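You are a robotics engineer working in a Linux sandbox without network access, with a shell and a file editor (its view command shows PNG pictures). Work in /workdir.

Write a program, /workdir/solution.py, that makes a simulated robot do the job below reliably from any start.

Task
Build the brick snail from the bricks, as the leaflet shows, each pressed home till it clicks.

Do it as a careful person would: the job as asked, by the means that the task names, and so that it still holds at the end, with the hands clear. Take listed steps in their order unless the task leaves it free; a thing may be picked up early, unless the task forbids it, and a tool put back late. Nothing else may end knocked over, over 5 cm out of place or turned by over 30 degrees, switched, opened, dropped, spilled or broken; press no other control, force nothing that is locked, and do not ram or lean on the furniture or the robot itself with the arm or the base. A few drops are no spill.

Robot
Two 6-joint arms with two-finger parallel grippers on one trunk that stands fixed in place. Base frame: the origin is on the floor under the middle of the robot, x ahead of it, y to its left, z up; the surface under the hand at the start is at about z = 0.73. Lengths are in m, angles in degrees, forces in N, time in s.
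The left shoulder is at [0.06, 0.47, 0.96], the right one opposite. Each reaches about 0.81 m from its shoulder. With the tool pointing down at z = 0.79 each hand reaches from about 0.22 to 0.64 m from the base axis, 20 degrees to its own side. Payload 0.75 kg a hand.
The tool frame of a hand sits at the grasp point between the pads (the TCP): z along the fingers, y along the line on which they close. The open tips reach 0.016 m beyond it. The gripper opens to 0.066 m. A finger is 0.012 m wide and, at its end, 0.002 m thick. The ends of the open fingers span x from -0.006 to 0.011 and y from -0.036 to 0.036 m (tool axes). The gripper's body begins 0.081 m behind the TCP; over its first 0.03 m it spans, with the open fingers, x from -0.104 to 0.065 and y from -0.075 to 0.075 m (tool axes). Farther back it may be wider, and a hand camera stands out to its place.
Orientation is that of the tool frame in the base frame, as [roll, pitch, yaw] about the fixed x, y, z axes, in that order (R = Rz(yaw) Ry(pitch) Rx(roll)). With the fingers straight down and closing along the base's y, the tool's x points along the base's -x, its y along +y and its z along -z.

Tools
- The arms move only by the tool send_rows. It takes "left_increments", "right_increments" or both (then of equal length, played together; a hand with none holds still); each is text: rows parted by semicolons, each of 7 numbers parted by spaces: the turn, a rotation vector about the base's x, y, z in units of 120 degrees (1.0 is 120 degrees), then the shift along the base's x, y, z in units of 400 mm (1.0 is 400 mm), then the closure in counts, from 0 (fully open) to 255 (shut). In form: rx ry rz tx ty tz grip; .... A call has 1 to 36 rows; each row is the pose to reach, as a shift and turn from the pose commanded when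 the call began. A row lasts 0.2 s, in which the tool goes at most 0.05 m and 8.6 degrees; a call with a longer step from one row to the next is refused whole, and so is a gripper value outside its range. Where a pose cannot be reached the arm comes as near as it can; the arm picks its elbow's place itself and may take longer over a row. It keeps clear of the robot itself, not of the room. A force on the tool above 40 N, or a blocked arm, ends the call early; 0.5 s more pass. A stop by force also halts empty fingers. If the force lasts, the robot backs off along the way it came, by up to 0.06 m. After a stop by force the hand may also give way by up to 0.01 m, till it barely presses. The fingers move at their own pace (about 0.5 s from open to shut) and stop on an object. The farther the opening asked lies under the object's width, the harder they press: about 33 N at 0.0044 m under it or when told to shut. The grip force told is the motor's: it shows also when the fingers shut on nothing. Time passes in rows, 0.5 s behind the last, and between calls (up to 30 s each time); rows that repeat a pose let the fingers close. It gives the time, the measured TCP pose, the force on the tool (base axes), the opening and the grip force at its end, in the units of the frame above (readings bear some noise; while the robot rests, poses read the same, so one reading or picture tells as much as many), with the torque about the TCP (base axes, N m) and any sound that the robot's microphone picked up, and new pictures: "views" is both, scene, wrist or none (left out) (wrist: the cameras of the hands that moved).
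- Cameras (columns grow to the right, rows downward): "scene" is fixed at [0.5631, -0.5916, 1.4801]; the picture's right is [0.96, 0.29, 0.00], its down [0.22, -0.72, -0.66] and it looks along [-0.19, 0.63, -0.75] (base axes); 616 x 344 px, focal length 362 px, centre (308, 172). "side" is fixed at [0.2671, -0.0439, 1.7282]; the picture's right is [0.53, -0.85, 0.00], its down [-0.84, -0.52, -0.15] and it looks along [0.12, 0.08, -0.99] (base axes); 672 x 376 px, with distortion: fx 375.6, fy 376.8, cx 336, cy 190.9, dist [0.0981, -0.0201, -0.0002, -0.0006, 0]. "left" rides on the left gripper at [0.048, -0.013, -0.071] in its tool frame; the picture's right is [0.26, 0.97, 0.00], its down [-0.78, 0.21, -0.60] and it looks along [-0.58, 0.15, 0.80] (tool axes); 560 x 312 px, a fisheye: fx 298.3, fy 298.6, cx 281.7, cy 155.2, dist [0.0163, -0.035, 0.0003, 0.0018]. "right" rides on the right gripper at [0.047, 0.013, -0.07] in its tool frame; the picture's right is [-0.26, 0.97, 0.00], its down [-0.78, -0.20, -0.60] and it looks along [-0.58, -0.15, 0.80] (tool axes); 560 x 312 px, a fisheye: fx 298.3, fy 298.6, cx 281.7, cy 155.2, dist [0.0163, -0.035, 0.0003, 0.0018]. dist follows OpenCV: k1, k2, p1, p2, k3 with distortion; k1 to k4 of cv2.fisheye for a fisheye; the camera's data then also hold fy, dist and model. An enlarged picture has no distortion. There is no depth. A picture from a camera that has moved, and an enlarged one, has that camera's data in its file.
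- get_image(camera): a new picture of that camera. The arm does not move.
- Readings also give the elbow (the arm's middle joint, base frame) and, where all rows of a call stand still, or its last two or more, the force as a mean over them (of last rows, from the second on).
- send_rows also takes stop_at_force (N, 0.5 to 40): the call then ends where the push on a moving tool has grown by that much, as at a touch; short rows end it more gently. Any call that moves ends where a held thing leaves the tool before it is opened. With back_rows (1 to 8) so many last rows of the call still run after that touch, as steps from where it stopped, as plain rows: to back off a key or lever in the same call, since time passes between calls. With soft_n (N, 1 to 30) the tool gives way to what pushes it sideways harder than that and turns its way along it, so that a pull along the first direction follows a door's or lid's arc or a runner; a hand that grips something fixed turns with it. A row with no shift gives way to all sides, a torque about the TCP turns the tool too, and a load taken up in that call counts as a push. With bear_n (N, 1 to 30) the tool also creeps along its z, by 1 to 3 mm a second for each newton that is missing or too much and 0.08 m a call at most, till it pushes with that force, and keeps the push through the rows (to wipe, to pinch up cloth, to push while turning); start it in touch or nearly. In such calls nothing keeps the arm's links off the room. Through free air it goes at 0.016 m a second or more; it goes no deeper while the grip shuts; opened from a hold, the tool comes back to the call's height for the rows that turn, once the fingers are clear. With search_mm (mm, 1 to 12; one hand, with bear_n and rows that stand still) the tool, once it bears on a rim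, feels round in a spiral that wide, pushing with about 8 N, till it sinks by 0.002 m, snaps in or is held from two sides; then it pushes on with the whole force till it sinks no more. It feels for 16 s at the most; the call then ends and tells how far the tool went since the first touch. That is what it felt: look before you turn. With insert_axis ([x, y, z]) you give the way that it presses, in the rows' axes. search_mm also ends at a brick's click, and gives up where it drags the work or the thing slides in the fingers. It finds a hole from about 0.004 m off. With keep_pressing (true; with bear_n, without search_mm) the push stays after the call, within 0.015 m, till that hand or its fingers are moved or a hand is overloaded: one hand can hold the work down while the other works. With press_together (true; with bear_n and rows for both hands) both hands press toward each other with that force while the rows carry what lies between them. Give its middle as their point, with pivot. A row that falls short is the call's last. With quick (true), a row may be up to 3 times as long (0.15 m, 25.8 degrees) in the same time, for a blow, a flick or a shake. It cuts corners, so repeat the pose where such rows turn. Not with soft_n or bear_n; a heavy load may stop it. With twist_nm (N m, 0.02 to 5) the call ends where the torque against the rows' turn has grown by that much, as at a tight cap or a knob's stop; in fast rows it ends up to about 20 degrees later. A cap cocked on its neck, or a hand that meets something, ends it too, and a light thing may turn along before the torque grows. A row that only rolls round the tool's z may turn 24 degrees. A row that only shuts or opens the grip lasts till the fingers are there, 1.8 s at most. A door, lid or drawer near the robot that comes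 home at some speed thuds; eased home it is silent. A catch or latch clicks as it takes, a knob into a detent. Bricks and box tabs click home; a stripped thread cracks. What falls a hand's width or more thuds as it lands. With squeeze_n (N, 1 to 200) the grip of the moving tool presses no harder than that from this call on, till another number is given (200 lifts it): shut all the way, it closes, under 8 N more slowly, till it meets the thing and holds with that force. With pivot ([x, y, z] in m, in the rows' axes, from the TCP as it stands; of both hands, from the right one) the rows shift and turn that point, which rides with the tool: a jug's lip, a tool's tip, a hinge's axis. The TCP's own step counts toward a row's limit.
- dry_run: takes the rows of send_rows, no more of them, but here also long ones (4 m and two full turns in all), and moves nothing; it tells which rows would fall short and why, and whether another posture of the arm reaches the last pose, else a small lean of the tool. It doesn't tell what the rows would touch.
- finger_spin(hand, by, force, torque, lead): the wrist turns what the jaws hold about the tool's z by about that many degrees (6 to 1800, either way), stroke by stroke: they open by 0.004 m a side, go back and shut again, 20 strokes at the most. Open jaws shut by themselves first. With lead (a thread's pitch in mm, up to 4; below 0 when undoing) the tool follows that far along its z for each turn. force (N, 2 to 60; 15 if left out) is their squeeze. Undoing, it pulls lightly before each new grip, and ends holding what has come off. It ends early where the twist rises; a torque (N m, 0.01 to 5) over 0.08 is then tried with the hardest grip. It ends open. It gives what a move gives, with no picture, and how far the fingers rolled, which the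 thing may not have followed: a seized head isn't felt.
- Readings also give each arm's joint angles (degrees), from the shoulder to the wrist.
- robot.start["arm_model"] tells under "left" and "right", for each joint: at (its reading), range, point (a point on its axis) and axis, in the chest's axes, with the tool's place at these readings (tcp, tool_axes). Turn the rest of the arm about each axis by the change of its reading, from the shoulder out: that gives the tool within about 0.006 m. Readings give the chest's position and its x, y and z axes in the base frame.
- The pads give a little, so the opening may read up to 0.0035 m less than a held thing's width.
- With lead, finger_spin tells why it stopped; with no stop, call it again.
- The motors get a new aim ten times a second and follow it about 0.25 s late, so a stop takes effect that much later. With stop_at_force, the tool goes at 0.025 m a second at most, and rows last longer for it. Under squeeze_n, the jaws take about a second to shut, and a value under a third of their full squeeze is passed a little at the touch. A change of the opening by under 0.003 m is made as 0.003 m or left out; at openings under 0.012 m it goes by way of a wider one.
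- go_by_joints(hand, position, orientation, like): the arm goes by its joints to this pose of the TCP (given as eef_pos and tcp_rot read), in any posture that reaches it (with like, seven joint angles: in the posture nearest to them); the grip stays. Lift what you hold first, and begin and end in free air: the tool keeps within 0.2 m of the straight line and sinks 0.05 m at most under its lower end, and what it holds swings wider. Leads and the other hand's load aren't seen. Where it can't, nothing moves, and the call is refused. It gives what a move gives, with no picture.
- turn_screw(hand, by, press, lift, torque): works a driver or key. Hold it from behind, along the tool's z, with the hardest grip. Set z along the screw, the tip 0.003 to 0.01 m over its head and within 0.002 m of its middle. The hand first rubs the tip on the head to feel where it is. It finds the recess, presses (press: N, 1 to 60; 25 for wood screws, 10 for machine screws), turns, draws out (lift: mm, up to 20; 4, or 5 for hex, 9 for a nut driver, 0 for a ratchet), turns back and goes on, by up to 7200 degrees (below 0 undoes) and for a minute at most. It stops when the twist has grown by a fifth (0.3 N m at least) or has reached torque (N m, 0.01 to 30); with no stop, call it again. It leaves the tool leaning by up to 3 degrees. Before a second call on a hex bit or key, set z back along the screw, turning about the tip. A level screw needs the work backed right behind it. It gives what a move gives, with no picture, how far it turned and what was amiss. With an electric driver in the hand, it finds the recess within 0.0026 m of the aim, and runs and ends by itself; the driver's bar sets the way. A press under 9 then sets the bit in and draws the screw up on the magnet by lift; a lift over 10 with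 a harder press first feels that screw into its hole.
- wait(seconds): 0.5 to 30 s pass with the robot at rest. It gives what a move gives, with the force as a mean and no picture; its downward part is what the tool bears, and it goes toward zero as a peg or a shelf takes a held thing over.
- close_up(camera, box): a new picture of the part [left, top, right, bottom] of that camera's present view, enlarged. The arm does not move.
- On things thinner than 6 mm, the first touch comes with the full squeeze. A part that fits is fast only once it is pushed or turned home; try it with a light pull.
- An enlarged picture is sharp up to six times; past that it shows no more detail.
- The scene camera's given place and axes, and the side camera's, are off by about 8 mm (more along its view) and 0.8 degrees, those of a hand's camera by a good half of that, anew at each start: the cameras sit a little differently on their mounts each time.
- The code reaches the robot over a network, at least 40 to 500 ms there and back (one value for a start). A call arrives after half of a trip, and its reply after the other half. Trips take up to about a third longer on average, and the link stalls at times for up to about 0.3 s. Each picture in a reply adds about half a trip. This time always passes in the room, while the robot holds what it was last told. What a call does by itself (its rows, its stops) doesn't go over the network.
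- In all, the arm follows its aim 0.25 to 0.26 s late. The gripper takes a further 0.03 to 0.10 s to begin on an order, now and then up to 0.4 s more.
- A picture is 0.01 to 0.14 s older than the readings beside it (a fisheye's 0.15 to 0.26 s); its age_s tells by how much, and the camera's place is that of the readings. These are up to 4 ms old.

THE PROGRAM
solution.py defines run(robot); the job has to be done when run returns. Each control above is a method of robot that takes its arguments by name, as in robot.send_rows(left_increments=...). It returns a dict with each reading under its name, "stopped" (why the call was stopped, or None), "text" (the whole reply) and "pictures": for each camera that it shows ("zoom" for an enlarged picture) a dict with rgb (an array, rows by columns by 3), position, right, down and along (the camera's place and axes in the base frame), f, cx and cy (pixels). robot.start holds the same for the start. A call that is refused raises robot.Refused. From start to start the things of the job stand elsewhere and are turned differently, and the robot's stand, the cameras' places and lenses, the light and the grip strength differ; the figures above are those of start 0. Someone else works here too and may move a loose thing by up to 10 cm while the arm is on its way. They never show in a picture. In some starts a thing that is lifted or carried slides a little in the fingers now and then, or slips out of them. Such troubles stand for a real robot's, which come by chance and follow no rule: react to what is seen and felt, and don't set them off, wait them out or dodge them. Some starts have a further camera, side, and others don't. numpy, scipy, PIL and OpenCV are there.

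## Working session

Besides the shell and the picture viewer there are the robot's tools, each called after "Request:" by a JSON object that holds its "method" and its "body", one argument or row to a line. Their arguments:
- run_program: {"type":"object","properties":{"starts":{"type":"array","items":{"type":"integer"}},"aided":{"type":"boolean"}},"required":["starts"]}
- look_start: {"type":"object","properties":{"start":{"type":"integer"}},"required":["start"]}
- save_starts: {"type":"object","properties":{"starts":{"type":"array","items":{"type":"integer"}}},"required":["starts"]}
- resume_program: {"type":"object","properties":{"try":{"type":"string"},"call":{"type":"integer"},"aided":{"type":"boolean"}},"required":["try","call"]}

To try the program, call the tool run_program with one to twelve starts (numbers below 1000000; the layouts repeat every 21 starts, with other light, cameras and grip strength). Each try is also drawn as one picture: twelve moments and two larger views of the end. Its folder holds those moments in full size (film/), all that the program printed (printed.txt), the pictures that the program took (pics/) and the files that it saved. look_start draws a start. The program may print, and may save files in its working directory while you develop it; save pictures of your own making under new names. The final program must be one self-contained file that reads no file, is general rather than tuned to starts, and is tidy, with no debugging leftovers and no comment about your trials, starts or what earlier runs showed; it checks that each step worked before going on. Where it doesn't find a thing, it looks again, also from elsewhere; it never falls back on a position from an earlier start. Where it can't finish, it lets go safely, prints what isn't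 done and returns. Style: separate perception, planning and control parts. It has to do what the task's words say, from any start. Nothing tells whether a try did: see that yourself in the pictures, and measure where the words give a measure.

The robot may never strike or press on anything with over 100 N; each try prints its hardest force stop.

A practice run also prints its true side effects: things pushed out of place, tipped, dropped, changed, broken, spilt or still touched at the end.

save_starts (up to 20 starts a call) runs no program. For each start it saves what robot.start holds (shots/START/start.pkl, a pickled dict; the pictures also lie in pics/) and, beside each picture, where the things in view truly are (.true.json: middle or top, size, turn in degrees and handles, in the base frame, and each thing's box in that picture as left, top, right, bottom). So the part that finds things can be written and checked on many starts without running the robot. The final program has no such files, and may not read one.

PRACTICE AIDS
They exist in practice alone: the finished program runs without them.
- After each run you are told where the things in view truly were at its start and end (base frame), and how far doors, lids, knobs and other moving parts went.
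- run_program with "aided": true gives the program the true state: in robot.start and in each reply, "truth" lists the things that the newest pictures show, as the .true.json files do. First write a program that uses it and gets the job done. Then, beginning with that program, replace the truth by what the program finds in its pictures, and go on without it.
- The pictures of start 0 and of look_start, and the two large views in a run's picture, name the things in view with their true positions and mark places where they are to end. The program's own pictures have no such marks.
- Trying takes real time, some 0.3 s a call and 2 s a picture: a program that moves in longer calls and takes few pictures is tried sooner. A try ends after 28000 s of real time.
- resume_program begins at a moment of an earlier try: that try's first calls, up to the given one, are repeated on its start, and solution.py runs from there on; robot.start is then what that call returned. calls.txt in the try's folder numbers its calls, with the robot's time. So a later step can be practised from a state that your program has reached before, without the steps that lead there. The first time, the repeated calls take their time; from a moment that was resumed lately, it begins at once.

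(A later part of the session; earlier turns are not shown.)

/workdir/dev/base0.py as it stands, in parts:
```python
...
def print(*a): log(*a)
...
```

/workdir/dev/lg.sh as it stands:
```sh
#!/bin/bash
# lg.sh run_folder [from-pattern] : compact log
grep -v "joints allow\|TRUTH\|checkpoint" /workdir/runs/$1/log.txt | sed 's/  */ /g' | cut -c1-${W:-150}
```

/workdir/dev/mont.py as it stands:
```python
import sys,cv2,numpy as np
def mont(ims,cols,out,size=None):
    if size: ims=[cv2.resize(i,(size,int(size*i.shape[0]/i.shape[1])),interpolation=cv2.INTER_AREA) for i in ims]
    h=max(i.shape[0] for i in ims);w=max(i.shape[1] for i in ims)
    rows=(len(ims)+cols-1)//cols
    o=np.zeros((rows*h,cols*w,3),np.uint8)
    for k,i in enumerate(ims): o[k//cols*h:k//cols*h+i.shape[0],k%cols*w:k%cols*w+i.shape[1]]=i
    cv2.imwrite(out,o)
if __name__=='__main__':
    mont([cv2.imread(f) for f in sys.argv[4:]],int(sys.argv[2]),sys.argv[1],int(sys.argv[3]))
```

```bash
cd /workdir; W=190 dev/lg.sh 044_start13 | awk '/===== black round/{n++} n>=2' | grep "=====\|SETBACK\|SET \|RELAY\|DRAG\|PICK\|STOP\|HANGS\|TOP\|MEND\|TEXT\|SITE\|BEYOND\|SEEK\|DROPPED\|TRUE\|SURVEY\|LOOSE\|pic " | cut -c1-330 | head -80
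```

```text
===== black round
RELAY black round [0.543 0.131 0.73 ] [0. 0. 1.] left 0.17 0.0316 lean [ 0.123 -0.123]
 pic 132 locate
 pic 133 locate
PICK black round [ 0.35 -0.022] 0.09 0.0316
 pic 134 locate
 pic 135 locate
 pic 136 site
 pic 137 site
 pic 138 site
 pic 139 site
 SET black round attempts 3 heard: click
 pic 140 locate
===== black round
SETBACK no loose black round is to be seen
 SURVEY 1 1 0 of 1 True ['0.75']
 pic 141 top
 SURVEY 1 1 0 of 1 True ['0.72']
 pic 142 top
 SURVEY 0 1 0 of 1 True []
 pic 143 top
 SURVEY 0 1 0 of 1 True []
 pic 144 top
 SURVEY 0 1 0 of 1 True []
 pic 145 top
 SURVEY 1 1 0 of 1 True ['0.44']
 pic 146 top
 SURVEY 1 1 0 of 1 True ['0.63']
 pic 147 top
 SURVEY 2 3 0 of 1 True ['0.55', '0.57']
 pic 148 top
 SURVEY 0 3 0 of 1 True []
 pic 149 top
 SURVEY 0 3 0 of 1 True []
 pic 150 top
 SURVEY 0 3 0 of 1 True []
 pic 151 top
 SURVEY 0 3 0 of 1 True []
 pic 152 top
 SURVEY 1 3 0 of 1 True ['0.51']
 pic 153 top
 SURVEY 1 3 0 of 1 True ['0.49']
 pic 154 top
 SURVEY 1 3 0 of 1 True ['0.73']
 pic 155 top
 SURVEY 4 3 0 of 1 True ['0.71', '0.54', '0.75', '0.68']
 pic 156 top
 SURVEY 0 3 0 of 1 True []
 pic 157 top
 SURVEY 0 3 0 of 1 True []
 pic 158 top
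 LOOSE [] [ 0.38 -0.153] -93.16953601111686 [(array([0.492, 0.326]), array([0.06, 0.06])), (array([0.43 , 0.326]), array([0.026, 0.046]))] litter [(array([ 0.366, -0.093]), array([ 0.81 , -0
 TRUE [('black round brick', [0.372, -0.244, 0.806], 1, 25.0)]
 SEEK black round [ 0.383 -0.098 0.73 ] 12 None
 pic 159 seek
 TRUE [('black round brick', [0.372, -0.244, 0.806], 1, 25.0)]
 SEEK black round [ 0.383 -0.098 0.73 ] 12 None
 pic 160 seek
 TRUE [('black round brick', [0.372, -0.244, 0.806], 1, 25.0)]
 SEEK black round [ 0.377 -0.208 0.73 ] 12 None
 pic 161 seek
 TRUE [('black round brick', [0.372, -0.244, 0.806], 1, 25.0)]
 SEEK black round [ 0.377 -0.208 0.73 ] 12 None
 pic 162 seek
===== black round
SETBACK no loose black round is to be seen
 SURVEY 1 1 0 of 1 True ['0.75']
 pic 163 top
 SURVEY 1 1 0 of 1 True ['0.72']
 pic 164 top
 SURVEY 0 1 0 of 1 True []
 pic 165 top
 SURVEY 0 1 0 of 1 True []
 pic 166 top
 SURVEY 0 1 0 of 1 True []
 pic 167 top
 SURVEY 1 1 0 of 1 True ['0.43']
 pic 168 top
 SURVEY 1 1 0 of 1 True ['0.63']
 pic 169 top
```

```bash
cd /workdir; W=190 dev/lg.sh 044_start20 | awk '/===== black round/{f=1} f' | grep -v "^ go\|sight\|hang?\| held" | cut -c1-150 | sed -n '75,260p'
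```

```text
 REL [ 0.2 -0.5 2.2 | -0.1 -0.2 0.0]
 push 2.0 [1.98, 0.72, 5.67] sync [-0.33 0.082 0.638] xyz [ 407.216 -248.368 820.757] w 0.0144
 push 3.2 [1.17, -0.93, 6.45] sync [-0.404 0.017 0.585] xyz [ 406.948 -248.445 820.687] w 0.0144
 push 4.4 [0.69, -1.23, 7.94] sync [-0.412 -0.087 0.229] xyz [ 406.948 -248.445 820.687] w 0.0144
 push 5.6000000000000005 [1.7, -1.78, 11.22] sync [-0.247 0.096 0.35 ] xyz [ 406.863 -248.431 820.901] w 0.0144
 push 0 [-0.3, -0.09, -0.39] sync [-0.04 -0.15 -0.034] xyz [ 406.457 -249.391 820.806] w 0.0144
 pic 142 site
 REL [ 0.1 -0.3 2.4 | -0.2 -0.0 0.0]
 push 2.0 [2.09, 0.54, 7.09] sync [-0.211 0.182 0.364] xyz [ 407.807 -248.227 820.946] w 0.0144
 push 3.2 [1.57, -0.6, 10.76] sync [-0.041 0.207 0.124] xyz [ 407.825 -248.216 820.862] w 0.0144
 push 4.4 [0.16, -2.03, 10.79] sync [-0.19 0.057 -0.065] xyz [ 407.855 -248.304 820.887] w 0.0144
 push 5.6000000000000005 [1.94, -0.71, 11.96] sync [-0.145 0.222 0.369] xyz [ 407.855 -248.304 820.887] w 0.0144
 push 0 [-1.12, -0.82, -0.42] sync [-0.097 -0.252 -0.388] xyz [ 407.558 -248.677 820.997] w 0.0144
 pic 143 site
 REL [ 0.2 -0.2 3.6 | -0.2 0.0 0.0]
 push 2.0 [3.09, 1.44, 5.35] sync [-0.314 0.483 0.686] xyz [ 406.275 -248.097 821.171] w 0.0144
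 push 3.2 [3.19, 0.54, 11.84] sync [0.086 0.577 0.77 ] xyz [ 406.305 -248.085 821.196] w 0.0144
 push 4.4 [1.5, -1.64, 11.51] sync [-0.102 0.34 0.348] xyz [ 406.332 -248.086 821.215] w 0.0144
 push 5.6000000000000005 [1.13, -2.04, 11.41] sync [-0.197 0.057 0.14 ] xyz [ 406.249 -248.075 821.131] w 0.0144
 push 0 [-2.36, -1.26, -0.78] sync [-0.096 -0.408 -0.083] xyz [ 405.126 -248.618 821.33 ] w 0.0144
 pic 144 site
 REL [ 0.6 -0.2 2.1 | -0.1 -0.2 0.0]
 push 2.0 [1.78, 0.93, 5.99] sync [-0.307 0.107 0.361] xyz [ 406.96 -248.165 820.8 ] w 0.0144
 push 3.2 [2.06, -0.18, 10.59] sync [-0.075 0.312 0.185] xyz [ 407.075 -248.167 820.711] w 0.0144
 push 4.4 [1.99, -0.81, 12.7] sync [-0.013 0.341 0.12 ] xyz [ 407.189 -248.167 820.72 ] w 0.0144
 push 5.6000000000000005 [1.08, -2.48, 12.5] sync [-0.163 0.146 -0.09 ] xyz [ 407.102 -248.068 820.73 ] w 0.0144
 push 0 [1.37, 1.3, 1.29] sync [0.136 0.279 0.315] xyz [ 407.216 -247.969 820.74 ] w 0.0144
 pic 145 site
 REL [ -0.4 0.1 2.6 | -0.2 0.1 -0.1]
 push 2.0 [3.14, 1.23, 6.28] sync [-0.306 0.506 0.564] xyz [ 406.662 -247.052 820.834] w 0.0144
 push 3.2 [2.13, -0.39, 13.37] sync [0.18 0.493 0.158] xyz [ 406.777 -247.053 820.744] w 0.0144
 push 4.4 [3.09, 0.27, 12.59] sync [-0.034 0.595 0.395] xyz [ 406.787 -247.067 820.748] w 0.0144
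 push 5.6000000000000005 [2.09, -1.43, 14.66] sync [0.096 0.32 0.211] xyz [ 406.804 -246.955 820.763] w 0.0144
 push 0 [0.09, -0.11, 0.14] sync [0.031 0.05 0.511] xyz [ 405.977 -247.524 820.852] w 0.0144
 pic 146 site
 REL [ -0.9 1.9 4.2 | 0.4 0.0 0.0]
 pic 147 site
 REL [ 0.6 -0.8 2.1 | -0.1 0.1 0.1]
 push 2.0 [3.05, 1.02, 6.97] sync [-0.174 0.356 0.743] xyz [ 405.881 -247.915 820.705] w 0.0144
 push 3.2 [2.61, -0.43, 9.65] sync [-0.099 0.364 0.769] xyz [ 405.911 -247.904 820.729] w 0.0144
 push 4.4 [3.8, 0.46, 11.32] sync [-0.05 0.511 0.965] xyz [ 405.81 -247.903 820.729] w 0.0144
 push 5.6000000000000005 [3.49, -1.12, 13.17] sync [-0.037 0.473 0.604] xyz [ 405.823 -247.904 820.738] w 0.0144
 push 0 [0.72, 0.25, -0.53] sync [ 0.058 -0.057 0.891] xyz [ 405.199 -248.26 820.934] w 0.0144
 pic 148 site
 REL [ 0.3 -0.1 2.1 | -0.2 -0.0 0.0]
 push 2.0 [3.15, 1.51, 8.48] sync [0.008 0.385 0.749] xyz [ 406.834 -247.69 820.643] w 0.0144
 push 3.2 [3.0, 0.63, 11.94] sync [0.014 0.628 0.412] xyz [ 406.845 -247.704 820.646] w 0.0144
 push 4.4 [1.91, -0.9, 11.35] sync [-0.058 0.265 0.576] xyz [ 406.861 -247.791 820.661] w 0.0144
 push 5.6000000000000005 [3.35, -0.04, 12.37] sync [-0.09 0.489 0.8 ] xyz [ 406.774 -247.692 820.67 ] w 0.0144
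 push 0 [1.76, 1.29, 0.23] sync [0.045 0.244 0.517] xyz [ 406.772 -247.79 820.77 ] w 0.0144
 pic 149 site
 REL [ -0.5 -0.6 3.0 | 0.1 0.2 0.3]
 push 2.0 [2.42, 0.67, 5.81] sync [-0.311 0.353 0.535] xyz [ 405.253 -248.186 820.553] w 0.0144
 push 3.2 [2.88, 0.16, 10.76] sync [-0.014 0.48 0.685] xyz [ 405.35 -248.198 820.548] w 0.0144
 push 4.4 [1.27, -0.82, 11.3] sync [-0.055 0.217 0.503] xyz [ 405.283 -248.274 820.479] w 0.0144
 push 5.6000000000000005 [3.39, -0.53, 12.06] sync [-0.094 0.423 0.849] xyz [ 405.313 -248.263 820.503] w 0.0144
 push 0 [-0.74, -0.25, -0.67] sync [-0.092 -0.082 0.258] xyz [ 404.385 -248.831 820.692] w 0.0144
 pic 150 site
 REL [ 0.4 0.3 3.7 | 0.1 -0.1 0.1]
 push 2.0 [1.18, 0.95, 1.41] sync [-0.723 0.208 0.321] xyz [ 404.051 -248.576 820.713] w 0.0144
 push 3.2 [3.71, 0.93, 9.61] sync [-0.06 0.522 1.005] xyz [ 404.082 -248.666 820.538] w 0.0144
 push 4.4 [1.62, -1.58, 10.32] sync [-0.173 0.203 0.456] xyz [ 404.011 -248.655 820.562] w 0.0144
 push 5.6000000000000005 [3.55, -0.84, 12.37] sync [-0.076 0.455 0.785] xyz [ 404.025 -248.655 820.572] w 0.0144
 push 0 [0.69, 0.2, -0.49] sync [-0.013 0.079 0.772] xyz [ 403.214 -249.311 820.775] w 0.0144
 pic 151 site
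 REL [ 0.8 -0.6 2.2 | 0.0 -0.2 -0.1]
 push 2.0 [2.27, 1.04, 5.13] sync [-0.362 0.196 0.616] xyz [ 405.58 -247.956 820.704] w 0.0144
 push 3.2 [0.7, -0.78, 6.5] sync [-0.376 -0.076 0.579] xyz [ 405.113 -247.92 820.739] w 0.0144
 push 4.4 [0.7, -1.64, 6.66] sync [-0.452 -0.176 0.465] xyz [ 404.947 -247.798 820.669] w 0.0144
 push 5.6000000000000005 [1.84, -1.77, 10.28] sync [-0.272 0.022 0.353] xyz [ 404.964 -247.786 820.685] w 0.0144
 push 0 [-1.64, -0.91, -0.2] sync [-0.079 -0.237 0.112] xyz [ 404.237 -248.739 821.178] w 0.0144
 pic 152 site
 REL [ 1.1 0.4 2.1 | -0.0 -0.1 -0.0]
 push 2.0 [2.09, 0.69, 7.33] sync [-0.165 0.147 0.635] xyz [ 407.024 -248.936 820.788] w 0.0144
 push 3.2 [0.19, -1.48, 9.69] sync [-0.178 0.14 -0.026] xyz [ 407.068 -249.026 820.722] w 0.0144
 push 4.4 [2.13, -0.75, 11.31] sync [-0.059 0.247 0.565] xyz [ 407.001 -249.002 820.753] w 0.0144
 push 5.6000000000000005 [2.62, -1.11, 14.92] sync [0.143 0.496 0.492] xyz [ 407.132 -249.093 820.678] w 0.0144
 push 0 [-0.16, 0.1, -0.37] sync [-0.036 0.038 0.277] xyz [ 406.633 -249.079 820.782] w 0.0144
 pic 153 site
 REL [ 0.4 -0.9 2.3 | -0.2 -0.1 -0.2]
 push 2.0 [2.43, 0.53, 6.81] sync [-0.186 0.152 0.436] xyz [ 406.242 -246.965 820.68 ] w 0.0144
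 push 3.2 [3.0, 0.42, 11.48] sync [0.012 0.532 0.401] xyz [ 406.37 -246.967 820.6 ] w 0.0144
 push 4.4 [1.15, -1.52, 12.07] sync [-0.045 0.253 0.219] xyz [ 406.4 -247.057 820.624] w 0.0144
 push 5.6000000000000005 [1.48, -2.19, 12.06] sync [-0.149 0.098 0.152] xyz [ 406.316 -247.045 820.639] w 0.0144
 push 0 [0.83, 0.05, -0.36] sync [ 0. -0.042 0.146] xyz [ 406.419 -247.232 820.644] w 0.0144
 pic 154 site
 REL [ -0.3 1.1 3.6 | 0.1 0.2 -0.1]
 push 2.0 [2.38, 1.55, 3.61] sync [-0.52 0.444 0.601] xyz [ 405.039 -247.634 820.618] w 0.0144
 push 3.2 [3.64, 0.76, 10.68] sync [-0.065 0.717 0.772] xyz [ 404.979 -247.737 820.545] w 0.0144
 push 4.4 [3.58, -0.16, 12.75] sync [0.095 0.572 0.879] xyz [ 405.009 -247.726 820.47 ] w 0.0144
 push 5.6000000000000005 [2.49, -1.17, 14.64] sync [0.083 0.44 0.35 ] xyz [ 405.039 -247.715 820.495] w 0.0144
 push 0 [-0.46, -0.31, -0.36] sync [-0.04 -0.088 0.187] xyz [ 404.641 -247.986 820.704] w 0.0144
 pic 155 site
 REL [ -0.4 -0.2 2.7 | 0.1 0.2 -0.0]
 push 2.0 [3.93, 2.11, 7.64] sync [0.045 0.481 1.164] xyz [ 405.086 -246.107 820.362] w 0.0144
 push 3.2 [2.77, -0.56, 9.78] sync [-0.072 0.398 0.842] xyz [ 405.115 -246.195 820.386] w 0.0144
 push 4.4 [1.99, -0.92, 9.59] sync [-0.23 0.161 0.489] xyz [ 405.014 -246.195 820.386] w 0.0144
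 push 5.6000000000000005 [3.71, -0.71, 12.96] sync [0.01 0.412 0.746] xyz [ 405.031 -246.184 820.301] w 0.0144
 push 0 [-0.45, -0.29, -0.24] sync [-0.015 -0.062 0.182] xyz [ 404.618 -246.368 820.396] w 0.0144
 pic 156 site
 REL [ 0.3 -0.8 2.0 | -0.1 -0.2 0.1]
 push 2.0 [3.39, 1.6, 9.6] sync [0.111 0.459 0.995] xyz [ 406.033 -246.843 820.727] w 0.0144
 push 3.2 [0.58, -1.62, 8.47] sync [-0.29 0.089 0.079] xyz [ 405.976 -246.833 820.761] w 0.0144
 push 4.4 [1.8, -1.19, 9.75] sync [-0.175 0.021 0.506] xyz [ 405.995 -246.908 820.782] w 0.0144
 push 5.6000000000000005 [3.68, -0.88, 12.62] sync [-0.108 0.497 0.549] xyz [ 406.022 -246.91 820.8 ] w 0.0144
 push 0 [0.27, -0.49, -0.45] sync [-0.024 0.006 0.588] xyz [ 405.212 -247.567 821.005] w 0.0144
 pic 157 site
 REL [ -0.4 0.5 2.5 | 0.1 -0.1 -0.2]
 push 2.0 [3.28, 1.41, 7.93] sync [-0.117 0.464 0.621] xyz [ 406.697 -246.358 820.667] w 0.0144
 push 3.2 [0.69, -1.03, 8.34] sync [-0.276 0.081 0.22 ] xyz [ 406.626 -246.448 820.691] w 0.0144
 SOUND heard: pop
 push 4.4 [2.76, -0.64, 10.1] sync [-0.115 0.171 0.721] xyz [ 406.63 -246.436 820.597] w 0.0144
 push 0 [0.69, 0.56, 0.09] sync [0.038 0.185 0.41 ] xyz [ 406.559 -246.327 820.621] w 0.0144
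SETBACK a brick of the model has come loose
 to [ 0.3 -0.114]
 plate? 0.16 -519 [ 0.693 -0.252 0.716]
 plate? 0.15 -524 [ 0.671 -0.25 0.726]
 plate? 0.55 432 [ 0.425 -0.161 0.726]
 plate? 0.77 964 [ 0.425 -0.161 0.726]
 SURVEY 3 3 2 of 2 True ['0.77', '0.78', '0.77']
 pic 158 top
 box? [0.444 0.318 0.73 ] 0.79 974
 LOOSE [('black round', [0.298, -0.116]), ('black round', [0.491, 0.18])] [ 0.424 -0.161] -95.72566348011784 [(array([0.444, 0.318]), array([0.06, 0.0
===== black round
 pic 159 locate
 misfit yellow 2x3 brick 0.72 n285 [ 0.1 0.1 0.5 | 0.3 0.5 -0.4]
 pic 160 locate
 SOUND heard: click
 push 0 [0.44, 0.34, -0.33] sync [-0.028 -0.046 -0.05 ] xyz [ 416.959 -224.728 815.337] w 0.014
 MEND yellow 2x3 brick heard: click
PICK black round [ 0.298 -0.116] 0.09 0.0316
 pic 161 locate
 pic 162 locate
 shut 0.0144 32.7
 pic 163 site
 pic 164 site
 REL [ -2.2 2.3 2.9 | 0.2 0.2 -0.1]
 push 2.0 [4.5, 2.05, 8.58] sync [-0.027 0.752 1.213] xyz [ 406.979 -244.869 823.236] w 0.0144
 push 3.2 [2.15, -0.07, 9.31] sync [-0.137 0.315 0.76 ] xyz [ 407.004 -244.956 823.258] w 0.0144
 push 4.4 [4.44, 0.82, 10.26] sync [-0.111 0.486 1.252] xyz [ 406.917 -244.944 823.272] w 0.0144
 push 5.6000000000000005 [5.08, 0.29, 12.85] sync [-0.017 0.676 1.213] xyz [ 406.928 -245.044 823.279] w 0.0144
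 push 0 [1.82, 1.13, -0.9] sync [0.014 0.257 1.104] xyz [ 406.318 -245.719 823.179] w 0.0144
 pic 165 site
 REL [ -0.9 -0.2 2.8 | -0.0 0.2 0.0]
 push 2.0 [3.62, 1.38, 9.48] sync [0.056 0.624 0.762] xyz [ 405.518 -246.914 822.847] w 0.0144
 push 3.2 [3.78, 1.49, 9.67] sync [-0.146 0.824 1.335] xyz [ 405.321 -247.039 822.94 ] w 0.0144
 push 4.4 [5.03, 1.09, 10.0] sync [-0.099 0.606 1.566] xyz [ 405.221 -247.14 822.839] w 0.0144
 push 5.6000000000000005 [6.11, 1.09, 12.07] sync [-0.132 0.986 1.494] xyz [ 405.152 -247.154 822.856] w 0.0144
 push 0 [1.2, 0.8, -0.64] sync [-0.049 0.082 0.546] xyz [ 404.515 -247.839 822.934] w 0.0144
 pic 166 site
 REL [ 1.4 -1.2 2.3 | -0.2 -0.1 0.0]
 push 2.0 [3.51, 1.11, 8.67] sync [-0.065 0.476 0.929] xyz [ 404.349 -248.735 823.134] w 0.0144
 push 3.2 [3.67, 1.27, 11.4] sync [0.033 0.711 0.97 ] xyz [ 404.357 -248.747 823.136] w 0.0144
 push 4.4 [3.47, -0.08, 11.84] sync [0.033 0.46 1.024] xyz [ 404.284 -248.822 823.063] w 0.0144
 push 5.6000000000000005 [2.55, -0.87, 14.36] sync [0.072 0.443 0.522] xyz [ 404.309 -248.81 823.085] w 0.0144
 push 0 [-1.74, -0.96, -0.15] sync [-0.102 -0.12 -0.342] xyz [ 403.596 -249.298 823.079] w 0.0144
 pic 167 site
 REL [ 0.7 -0.0 3.0 | -0.0 -0.2 0.2]
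 push 2.0 [2.99, 1.22, 5.8] sync [-0.183 0.283 1.024] xyz [ 405.06 -247.087 823.03 ] w 0.0144
 push 3.2 [4.81, 1.55, 10.25] sync [-0.036 0.746 1.298] xyz [ 405.067 -247.098 823.031] w 0.0144
 push 4.4 [5.62, 1.08, 11.53] sync [0.01 0.765 1.453] xyz [ 404.978 -247.099 822.938] w 0.0144
 push 5.6000000000000005 [4.76, 0.17, 13.53] sync [0.061 0.663 1.212] xyz [ 405.003 -247.087 822.96 ] w 0.0144
 push 0 [1.52, 1.35, -0.33] sync [0.07 0.257 1.052] xyz [ 404.293 -247.463 822.861] w 0.0144
 pic 168 site
 REL [ 0.4 -0.7 2.0 | -0.2 -0.3 0.0]
 push 2.0 [2.31, 1.24, 6.34] sync [-0.297 0.404 0.6 ] xyz [ 405.079 -247.056 822.817] w 0.0144
 push 3.2 [3.8, 1.58, 10.91] sync [-0.067 0.751 0.81 ] xyz [ 405.099 -247.168 822.826] w 0.0144
 push 4.4 [3.19, 0.58, 13.0] sync [0.06 0.565 0.711] xyz [ 405.11 -247.168 822.834] w 0.0144
 push 5.6000000000000005 [3.44, -0.47, 13.27] sync [-0.01 0.519 0.747] xyz [ 405.021 -247.17 822.741] w 0.0144
 SOUND heard: pop
 push 0 [1.51, 1.13, 1.64] sync [0.144 0.322 0.299] xyz [ 405.117 -247.081 822.835] w 0.0144
SETBACK a brick of the model has come loose
 to [ 0.3 -0.114]
 plate? 0.16 -517 [ 0.693 -0.252 0.715]
 plate? 0.15 -518 [ 0.672 -0.25 0.725]
 plate? 0.54 423 [ 0.424 -0.16 0.726]
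 plate? 0.77 963 [ 0.424 -0.16 0.727]
 SURVEY 3 3 2 of 2 True ['0.77', '0.74', '0.76']
 pic 169 top
 box? [0.444 0.318 0.73 ] 0.79 976
 LOOSE [('black round', [0.3, -0.116]), ('black round', [0.491, 0.18])] [ 0.423 -0.16 ] -95.93157256793691 [(array([0.444, 0.318]), array([0.06, 0.06]
===== black round
 pic 170 locate
 misfit yellow 2x3 brick 0.73 n285 [ 0.2 -0.0 0.7 | 0.2 0.7 -0.4]
 pic 171 locate
 SOUND heard: click
```

```bash
cd /workdir; W=190 dev/lg.sh 044_start13 | grep -n "=====\|SETBACK\|DROPPED\|SEEK\|TRUE\|SURVEY\|RELAY\|LOOSE" | cut -c1-260 | head -100
```

```text
11: SURVEY 15 15 14 of 14 True ['0.81', '0.78', '0.81', '0.79', '0.76', '0.78', '0.69', '0.72', '0.69', '0.70', '0.68', '0.70', '0.77', '0.65', '0.61']
14: LOOSE [('yellow 2x4 brick', [0.271, -0.077]), ('yellow 2x4 brick', [0.532, -0.138]), ('yellow 2x3 brick', [0.426, 0.007]), ('red 2x3 brick', [0.553, 0.04]), ('blue 2x4 brick', [0.463, -0.30
15:===== yellow 2x4 brick
37:DROPPED yellow 2x4 brick f 0.49 [ 0.332 -0.132 0.767]
38:SETBACK dropped
42: TRUE [('yellow two-by-four brick', [0.337, -0.144, 0.748], 13, 61.0)]
43: SEEK yellow 2x4 brick [ 0.301 -0.104 0.73 ] 164 (array([ 0.337, -0.136, 0.736]), array([ 0.143, -0.255, 0.956]))
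47: TRUE [('yellow two-by-four brick', [0.337, -0.144, 0.748], 13, 61.0)]
48: SEEK yellow 2x4 brick [ 0.301 -0.104 0.73 ] 12 None
50:===== yellow 2x4 brick
90:===== yellow 2x4 brick
104:DROPPED yellow 2x4 brick f 1.00 [ 0.393 -0.118 0.776]
105:SETBACK dropped
109: TRUE [('yellow two-by-four brick', [0.396, -0.194, 0.748], 0, 87.0), ('yellow two-by-four brick', [0.401, -0.124, 0.752], 0, 86.0), ('yellow two-by-three brick', [0.432, 0.005, 0.742], 0, 2
110: SEEK yellow 2x4 brick [ 0.452 -0.126 0.73 ] 132 (array([ 0.396, -0.118, 0.741]), array([-0.006, 0.001, 1. ]))
114: TRUE [('yellow two-by-four brick', [0.396, -0.194, 0.748], 0, 87.0), ('yellow two-by-four brick', [0.401, -0.124, 0.752], 0, 86.0), ('yellow two-by-three brick', [0.432, 0.005, 0.742], 0, 2
115: SEEK yellow 2x4 brick [ 0.452 -0.126 0.73 ] 172 (array([ 0.391, -0.122, 0.741]), array([0.004, 0.008, 1. ]))
117:===== yellow 2x4 brick
162:===== yellow 2x2 slope
193:===== red 2x3 brick
202:RELAY red 2x3 brick [0.553 0.04 0.73 ] [0. 0. 1.] left 2.29 0.0636 lean [-0. -0.574]
250:===== white 2x3 brick
264:DROPPED white 2x3 brick f 1.00 [ 0.379 -0.159 0.795]
265:SETBACK dropped
269: TRUE [('white two-by-three brick', [0.386, -0.164, 0.771], 0, 87.0)]
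270: SEEK white 2x3 brick [ 0.345 -0.207 0.73 ] 126 (array([ 0.381, -0.159, 0.761]), array([ 0.004, -0.004, 1. ]))
274: TRUE [('white two-by-three brick', [0.386, -0.164, 0.771], 0, 87.0)]
275: SEEK white 2x3 brick [ 0.345 -0.207 0.73 ] 127 (array([ 0.377, -0.163, 0.76 ]), array([0.007, 0.002, 1. ]))
277:===== white 2x3 brick
322:===== yellow 2x2 brick
324:RELAY yellow 2x2 brick [0.398 0.111 0.73 ] [0. 0. 1.] left 0.09 0.0476 lean [-0. -0.087]
380:===== blue 2x4 brick
396:DROPPED blue 2x4 brick f 1.00 [ 0.386 -0.153 0.816]
397:SETBACK dropped
401: TRUE [('blue two-by-four brick', [0.395, -0.159, 0.791], 0, -94.0)]
402: SEEK blue 2x4 brick [ 0.412 -0.203 0.73 ] 12 None
406: TRUE [('blue two-by-four brick', [0.395, -0.159, 0.791], 0, -94.0)]
407: SEEK blue 2x4 brick [ 0.412 -0.203 0.73 ] 106 (array([ 0.385, -0.157, 0.779]), array([0.002, 0.019, 1. ]))
409:===== blue 2x4 brick
480:===== white 2x2 brick
513:===== red 2x2 slope
544:===== white 2x2 brick
575:===== red 2x2 slope
577:RELAY red 2x2 slope [0.379 0.246 0.73 ] [0. 0. 1.] left 0.47 0.0476 lean [0.259 0. ]
643:===== yellow 2x3 brick
650:RELAY yellow 2x3 brick [0.425 0.007 0.73 ] [0. 0. 1.] left 0.19 0.0636 lean [-0. -0.174]
664:DROPPED yellow 2x3 brick f 0.81 [ 0.334 -0.002 0.768]
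665:SETBACK dropped
669: TRUE [('yellow two-by-two sloped brick', [0.39, -0.093, 0.748], 0, 88.0), ('yellow two-by-four brick', [0.389, -0.141, 0.748], 0, 88.0), ('yellow two-by-three brick', [0.336, 0.0, 0.742], 0
670: SEEK yellow 2x3 brick [0.382 0.001 0.73 ] 139 (array([ 0.333, -0.001, 0.728]), array([-0.014, -0.046, 0.999]))
675: TRUE [('yellow two-by-two sloped brick', [0.39, -0.093, 0.748], 0, 88.0), ('yellow two-by-four brick', [0.389, -0.141, 0.748], 0, 88.0), ('yellow two-by-three brick', [0.336, 0.0, 0.742], 0
676: SEEK yellow 2x3 brick [0.382 0.001 0.73 ] 114 (array([0.328, 0.003, 0.73 ]), array([ 0.006, -0.014, 1. ]))
678:===== yellow 2x3 brick
719:===== black round
721:RELAY black round [0.302 0.111 0.73 ] [0. 0. 1.] left 0.01 0.0316 lean [ 0. -0.]
752:DROPPED black round f 0.64 [ 0.331 -0.159 0.833]
754:SETBACK dropped
758: TRUE [('black round brick', [0.229, -0.147, 0.738], 90, -99.0)]
759: SEEK black round [ 0.316 -0.106 0.73 ] 12 None
763: TRUE [('black round brick', [0.229, -0.147, 0.738], 90, -99.0)]
764: SEEK black round [ 0.316 -0.106 0.73 ] 12 None
773: SURVEY 2 2 1 of 2 True ['0.76', '0.77']
777: SURVEY 2 2 1 of 2 True ['0.72', '0.75']
783: SURVEY 0 2 1 of 2 True []
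790: SURVEY 0 2 1 of 2 True []
799: SURVEY 1 2 1 of 2 True ['0.60']
804: SURVEY 1 2 1 of 2 True ['0.42']
809: SURVEY 2 2 1 of 2 True ['0.63', '0.70']
818: SURVEY 2 3 1 of 2 True ['0.56', '0.73']
821: SURVEY 1 3 1 of 2 True ['0.73']
824: SURVEY 0 3 1 of 2 True []
830: SURVEY 0 3 1 of 2 True []
839: SURVEY 0 3 1 of 2 True []
844: SURVEY 1 3 1 of 2 True ['0.52']
849: SURVEY 1 3 1 of 2 True ['0.48']
854: SURVEY 2 3 1 of 2 True ['0.72', '0.60']
859: SURVEY 1 3 1 of 2 True ['0.69']
864: SURVEY 0 3 1 of 2 True []
867: SURVEY 0 3 1 of 2 True []
872: LOOSE [('black round', [0.543, 0.131])] [ 0.382 -0.154] -92.1020033973659 [(array([0.492, 0.326]), array([0.06, 0.06])), (array([0.43 , 0.326]), array([0.026, 0.046]))] litter []
873:===== black round
875:RELAY black round [0.543 0.131 0.73 ] [0. 0. 1.] left 0.17 0.0316 lean [ 0.123 -0.123]
941:===== black round
942:SETBACK no loose black round is to be seen
950: SURVEY 1 1 0 of 1 True ['0.75']
954: SURVEY 1 1 0 of 1 True ['0.72']
960: SURVEY 0 1 0 of 1 True []
967: SURVEY 0 1 0 of 1 True []
976: SURVEY 0 1 0 of 1 True []
981: SURVEY 1 1 0 of 1 True ['0.44']
986: SURVEY 1 1 0 of 1 True ['0.63']
995: SURVEY 2 3 0 of 1 True ['0.55', '0.57']
1000: SURVEY 0 3 0 of 1 True []
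1003: SURVEY 0 3 0 of 1 True []
1009: SURVEY 0 3 0 of 1 True []
1018: SURVEY 0 3 0 of 1 True []
1023: SURVEY 1 3 0 of 1 True ['0.51']
1028: SURVEY 1 3 0 of 1 True ['0.49']
1033: SURVEY 1 3 0 of 1 True ['0.73']
1042: SURVEY 4 3 0 of 1 True ['0.71', '0.54', '0.75', '0.68']
```

```bash
cd /workdir/runs/044_start20; ls | grep -c jpg; ls v13[3-9]* v14[0-2]* v16[3-6]*; python3 ../../dev/mont.py /tmp/m.png 2 760 v136_site.jpg v142_site.jpg v164_site.jpg v166_site.jpg
```

```text
260
v133_locate.jpg
v134_site.jpg
v135_site.jpg
v136_site.jpg
v137_site.jpg
v138_site.jpg
v139_site.jpg
v140_site.jpg
v141_site.jpg
v142_site.jpg
v163_site.jpg
v164_site.jpg
v165_site.jpg
v166_site.jpg
```

View /tmp/m.png

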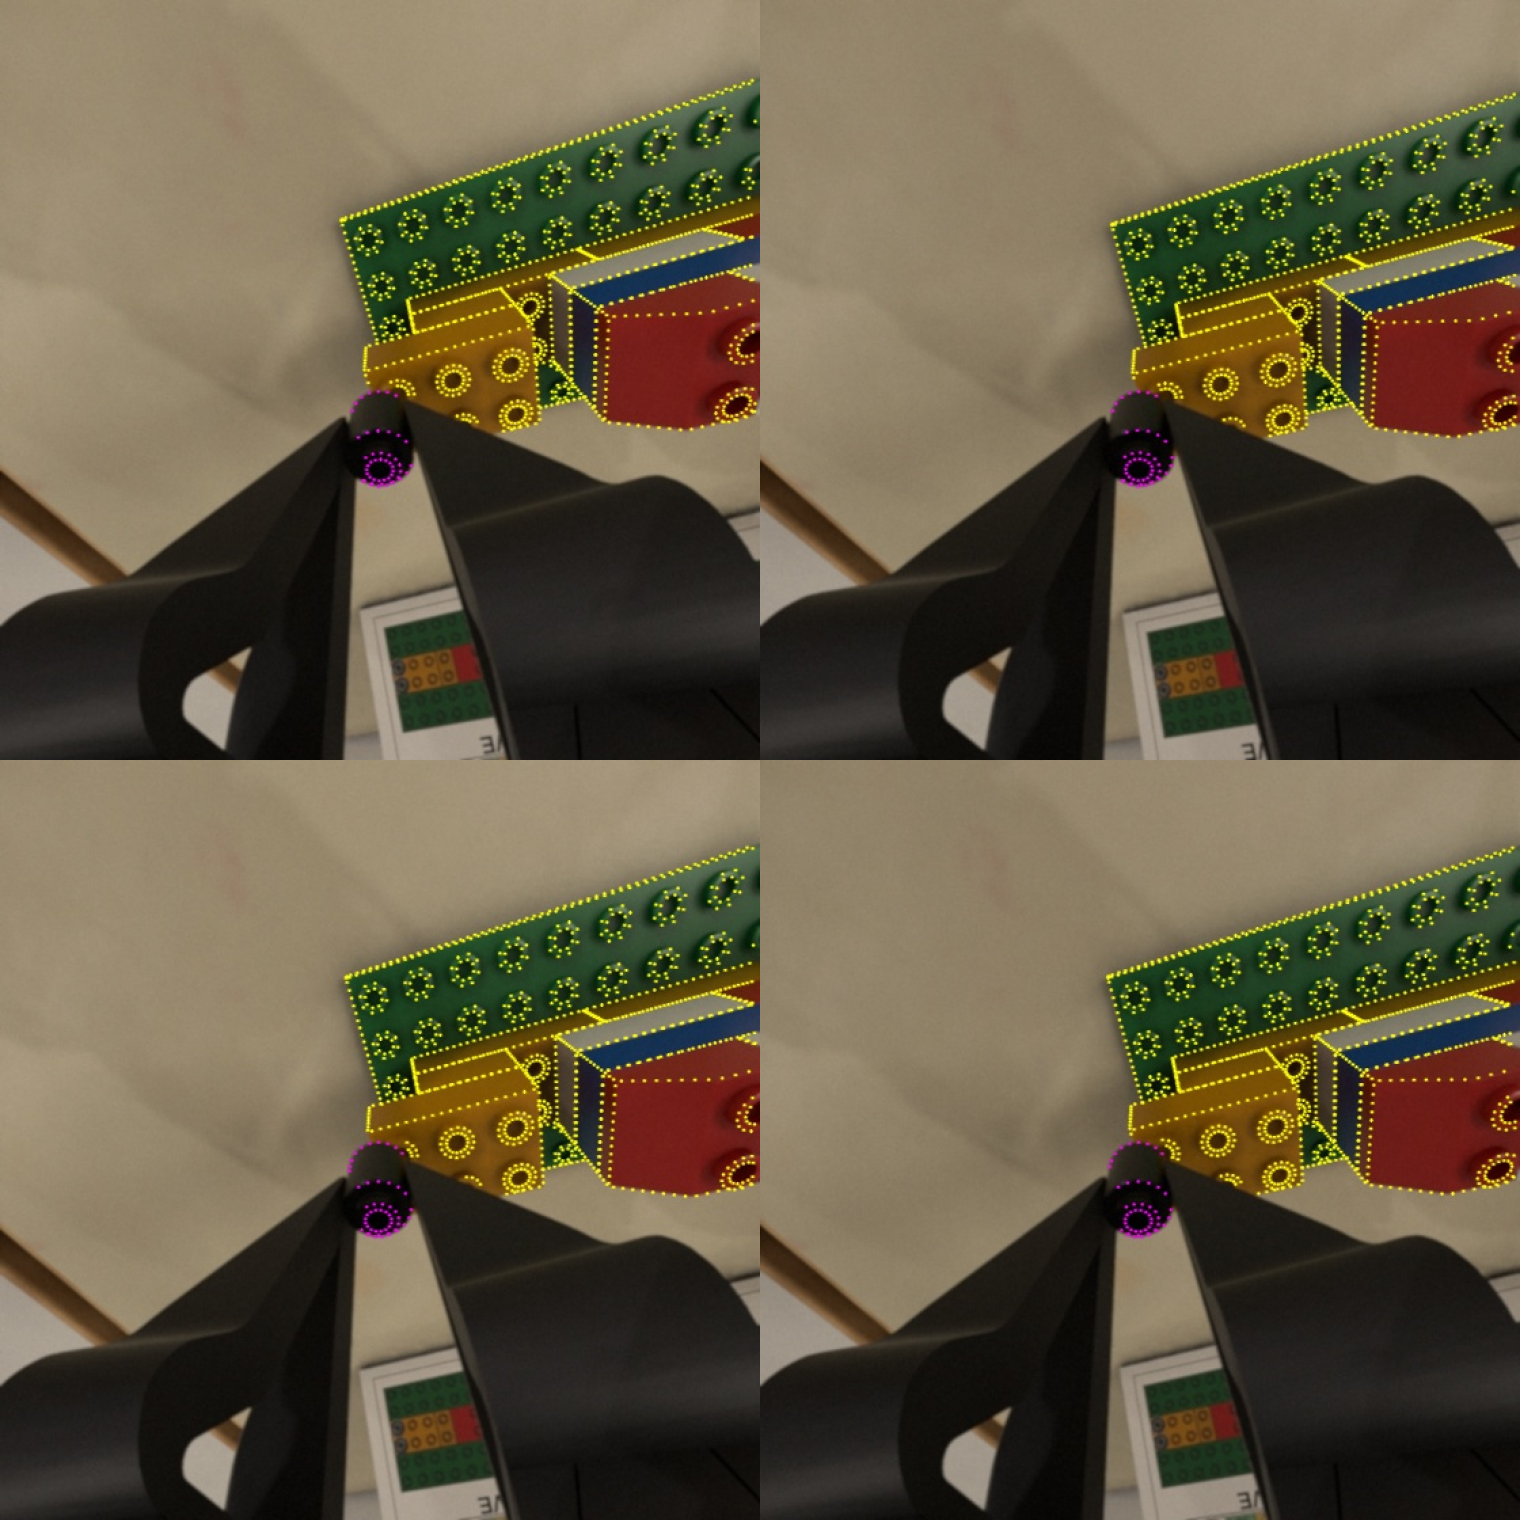

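```bash
cd /workdir/runs/044_start20; ls pics | tail -5; ls *.pkl | tail -8; python3 - <<'E'
import cv2,numpy as np
ims=[]
for f,box in (('v132_locate.jpg',None),('v133_locate.jpg',None),('v136_site.jpg',None)):
    im=cv2.imread(f);print(im.shape)
    h,w=im.shape[:2]
    c=im[int(h*.3):int(h*.7),int(w*.3):int(w*.7)]
    c=np.clip((c/255.)**0.5*255,0,255).astype(np.uint8)
    ims.append(cv2.resize(c,(600,600),interpolation=cv2.INTER_CUBIC))
cv2.imwrite('/tmp/m.png',np.hstack(ims))
E
grep -n "" calls.txt | tail -3; cat printed.txt | tail -5
```

```text
990_zoom.png
997_zoom.json
997_zoom.png
999_zoom.json
999_zoom.png
sv_065.pkl
sv_066.pkl
sv_075.pkl
sv_077.pkl
sv_079.pkl
sv_081.pkl
sv_126.pkl
sv_127.pkl
(560, 560, 3)
(560, 560, 3)
(560, 560, 3)
1571:1571 2942.2 s send_rows
1572:1572 2946.3 s send_rows
1573:1573 2950.4 s send_rows
Setback with the black round: a brick of the model has come loose.
Setback with the black round: a brick of the model has come loose.
Stopped: the black round could not be set.
Not done: the black round of layer 4 is not set.
Not done: the black round of layer 4 is not set.
```

View /tmp/m.png

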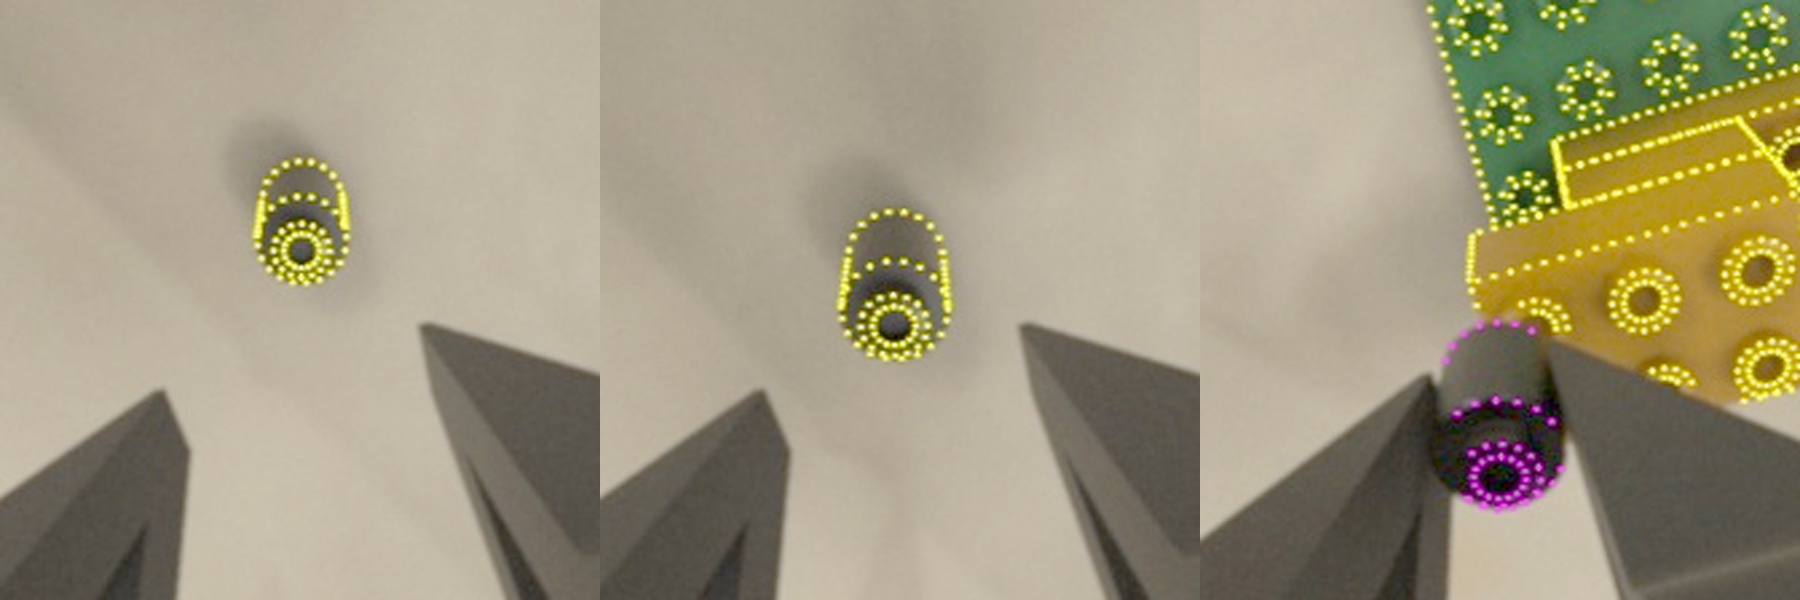

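```bash
cd /workdir/runs/044_start20; awk '$2>1285 && $2<1335' calls.txt | grep close_up; W=190 dev=1 ../../dev/lg.sh 044_start20 2>/dev/null | head -0; cd /workdir;  W=190 dev/lg.sh 044_start20 | grep "mount"; grep -h "mount" runs/03[89]_*/log.txt runs/042*/log.txt runs/044*/log.txt | head -60
```

```text
624 1288.9 s close_up
626 1291.0 s close_up
631 1297.9 s close_up
633 1303.0 s close_up
635 1305.4 s close_up
643 1317.4 s close_up
652 1331.5 s close_up
 mount 0.5838621831016441 [ 0.05 0.015 -0.073]
 mount 0.6343270437973034 [ 0.047 -0.015 -0.071]
  mount 0.517476814828535 [ 0.044 -0.014 -0.072]
  mount 0.6929185904862081 [ 0.039  0.009 -0.067]
  mount 0.5943231130591413 [ 0.039  0.005 -0.071]
  mount 0.6417950379905379 [ 0.054 -0.012 -0.075]
  mount 0.6255530500243947 [ 0.039  0.018 -0.068]
  mount 0.5244683246534465 [ 0.047 -0.012 -0.064]
  mount 0.6714443187866364 [ 0.045 -0.012 -0.074]
  mount 0.627931356104297 [ 0.04   0.012 -0.07 ]
  mount 0.6004676051569546 [ 0.041  0.016 -0.075]
  mount 0.5932766950384057 [ 0.047 -0.011 -0.066]
  mount 0.6266646623527452 [ 0.049 -0.013 -0.079]
  mount 0.6202962294423972 [ 0.048  0.017 -0.075]
  mount 0.6453589853912501 [ 0.04   0.009 -0.065]
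  mount 0.6001609018718888 [ 0.043 -0.016 -0.072]
  mount 0.584198885719831 [ 0.05   0.015 -0.073]
  mount 0.6302991769808126 [ 0.047 -0.015 -0.071]
  mount 0.5997494406309175 [ 0.046  0.014 -0.068]
  mount 0.6390990866561164 [ 0.046 -0.017 -0.072]
  mount 0.6382706248656596 [ 0.053  0.012 -0.077]
  mount 0.6618984648663642 [ 0.041 -0.014 -0.068]
  mount 0.6249250545467419 [ 0.042 -0.015 -0.071]
  mount 0.5904642854526372 [ 0.043  0.008 -0.075]
  mount 0.6793264519607911 [ 0.044 -0.014 -0.076]
  mount 0.587639318984971 [ 0.038  0.013 -0.068]
  mount 0.6352062918421737 [ 0.047 -0.012 -0.072]
  mount 0.5708899364849823 [ 0.049  0.015 -0.071]
  mount 0.6506441390811694 [ 0.053  0.014 -0.079]
  mount 0.6358589813399369 [ 0.046 -0.01  -0.077]
  mount 0.5469457778393494 [ 0.047 -0.012 -0.077]
  mount 0.5928442792567972 [ 0.036  0.009 -0.061]
  mount 0.6573409918712326 [ 0.041 -0.013 -0.066]
  mount 0.6093133018373798 [ 0.043  0.009 -0.076]
  mount 0.6299266456113392 [ 0.038  0.009 -0.057]
  mount 0.6170896788561973 [ 0.042 -0.015 -0.068]
  mount 0.6395632619932448 [ 0.041 -0.014 -0.072]
  mount 0.6467796331088195 [ 0.045  0.01  -0.078]
  mount 0.6619310128212466 [ 0.04   0.015 -0.067]
  mount 0.6251200541511154 [ 0.043 -0.015 -0.068]
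  mount 0.6546104961823673 [ 0.041 -0.013 -0.066]
  mount 0.611493032762982 [ 0.043  0.009 -0.076]
  mount 0.6298261227679158 [ 0.038  0.009 -0.057]
  mount 0.6026325846833833 [ 0.042 -0.015 -0.068]
  mount 0.5511492301045664 [ 0.04   0.011 -0.07 ]
  mount 0.6217510604834469 [ 0.041 -0.011 -0.068]
  mount 0.5838621831016441 [ 0.05   0.015 -0.073]
  mount 0.6343270437973034 [ 0.047 -0.015 -0.071]
```

```bash
cd /workdir/runs/044_start20; python3 - <<'E'
import cv2,numpy as np
ims=[]
for n in (626,631,635,643):
    im=cv2.imread('pics/%03d_zoom.png'%n)
    h,w=im.shape[:2]
    c=im[int(h*.42):int(h*.68),int(w*.37):int(w*.63)]
    c=np.clip((c/255.)**0.45*255,0,255).astype(np.uint8)
    ims.append(cv2.resize(c,(450,450),interpolation=cv2.INTER_CUBIC))
cv2.imwrite('/tmp/m.png',np.hstack(ims))
E
cd /workdir; for d in runs/03[89]_* runs/04[24]_*; do echo $d $(grep "SET black" $d/log.txt | awk '{print $5}' | tr '\n' ' ') ; done
```

```text
runs/038_start108 1 1
runs/038_start111 7 3
runs/038_start115 9 5
runs/038_start116 2 1
runs/038_start124 3 2
runs/038_start14 3 1
runs/038_start16 1 1
runs/038_start20 4 2
runs/039_start211 5 1
runs/039_start212 2 2
runs/039_start215 14 1
runs/039_start217
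runs/039_start219
runs/039_start222 4 6
runs/039_start223 2 3
runs/039_start229 1 1
runs/042_start12
runs/042_start13
runs/042_start5 2 1
runs/042_start8 2 4
runs/044_start12 2 1
runs/044_start13 3
runs/044_start18 2 2
runs/044_start20[ WARN:0@0.005] global loadsave.cpp:275 findDecoder imread_('pics/626_zoom.png'): can't open/read file: check file path/integrity
Traceback (most recent call last):
  File "<stdin>", line 5, in <module>
AttributeError: 'NoneType' object has no attribute 'shape'
```

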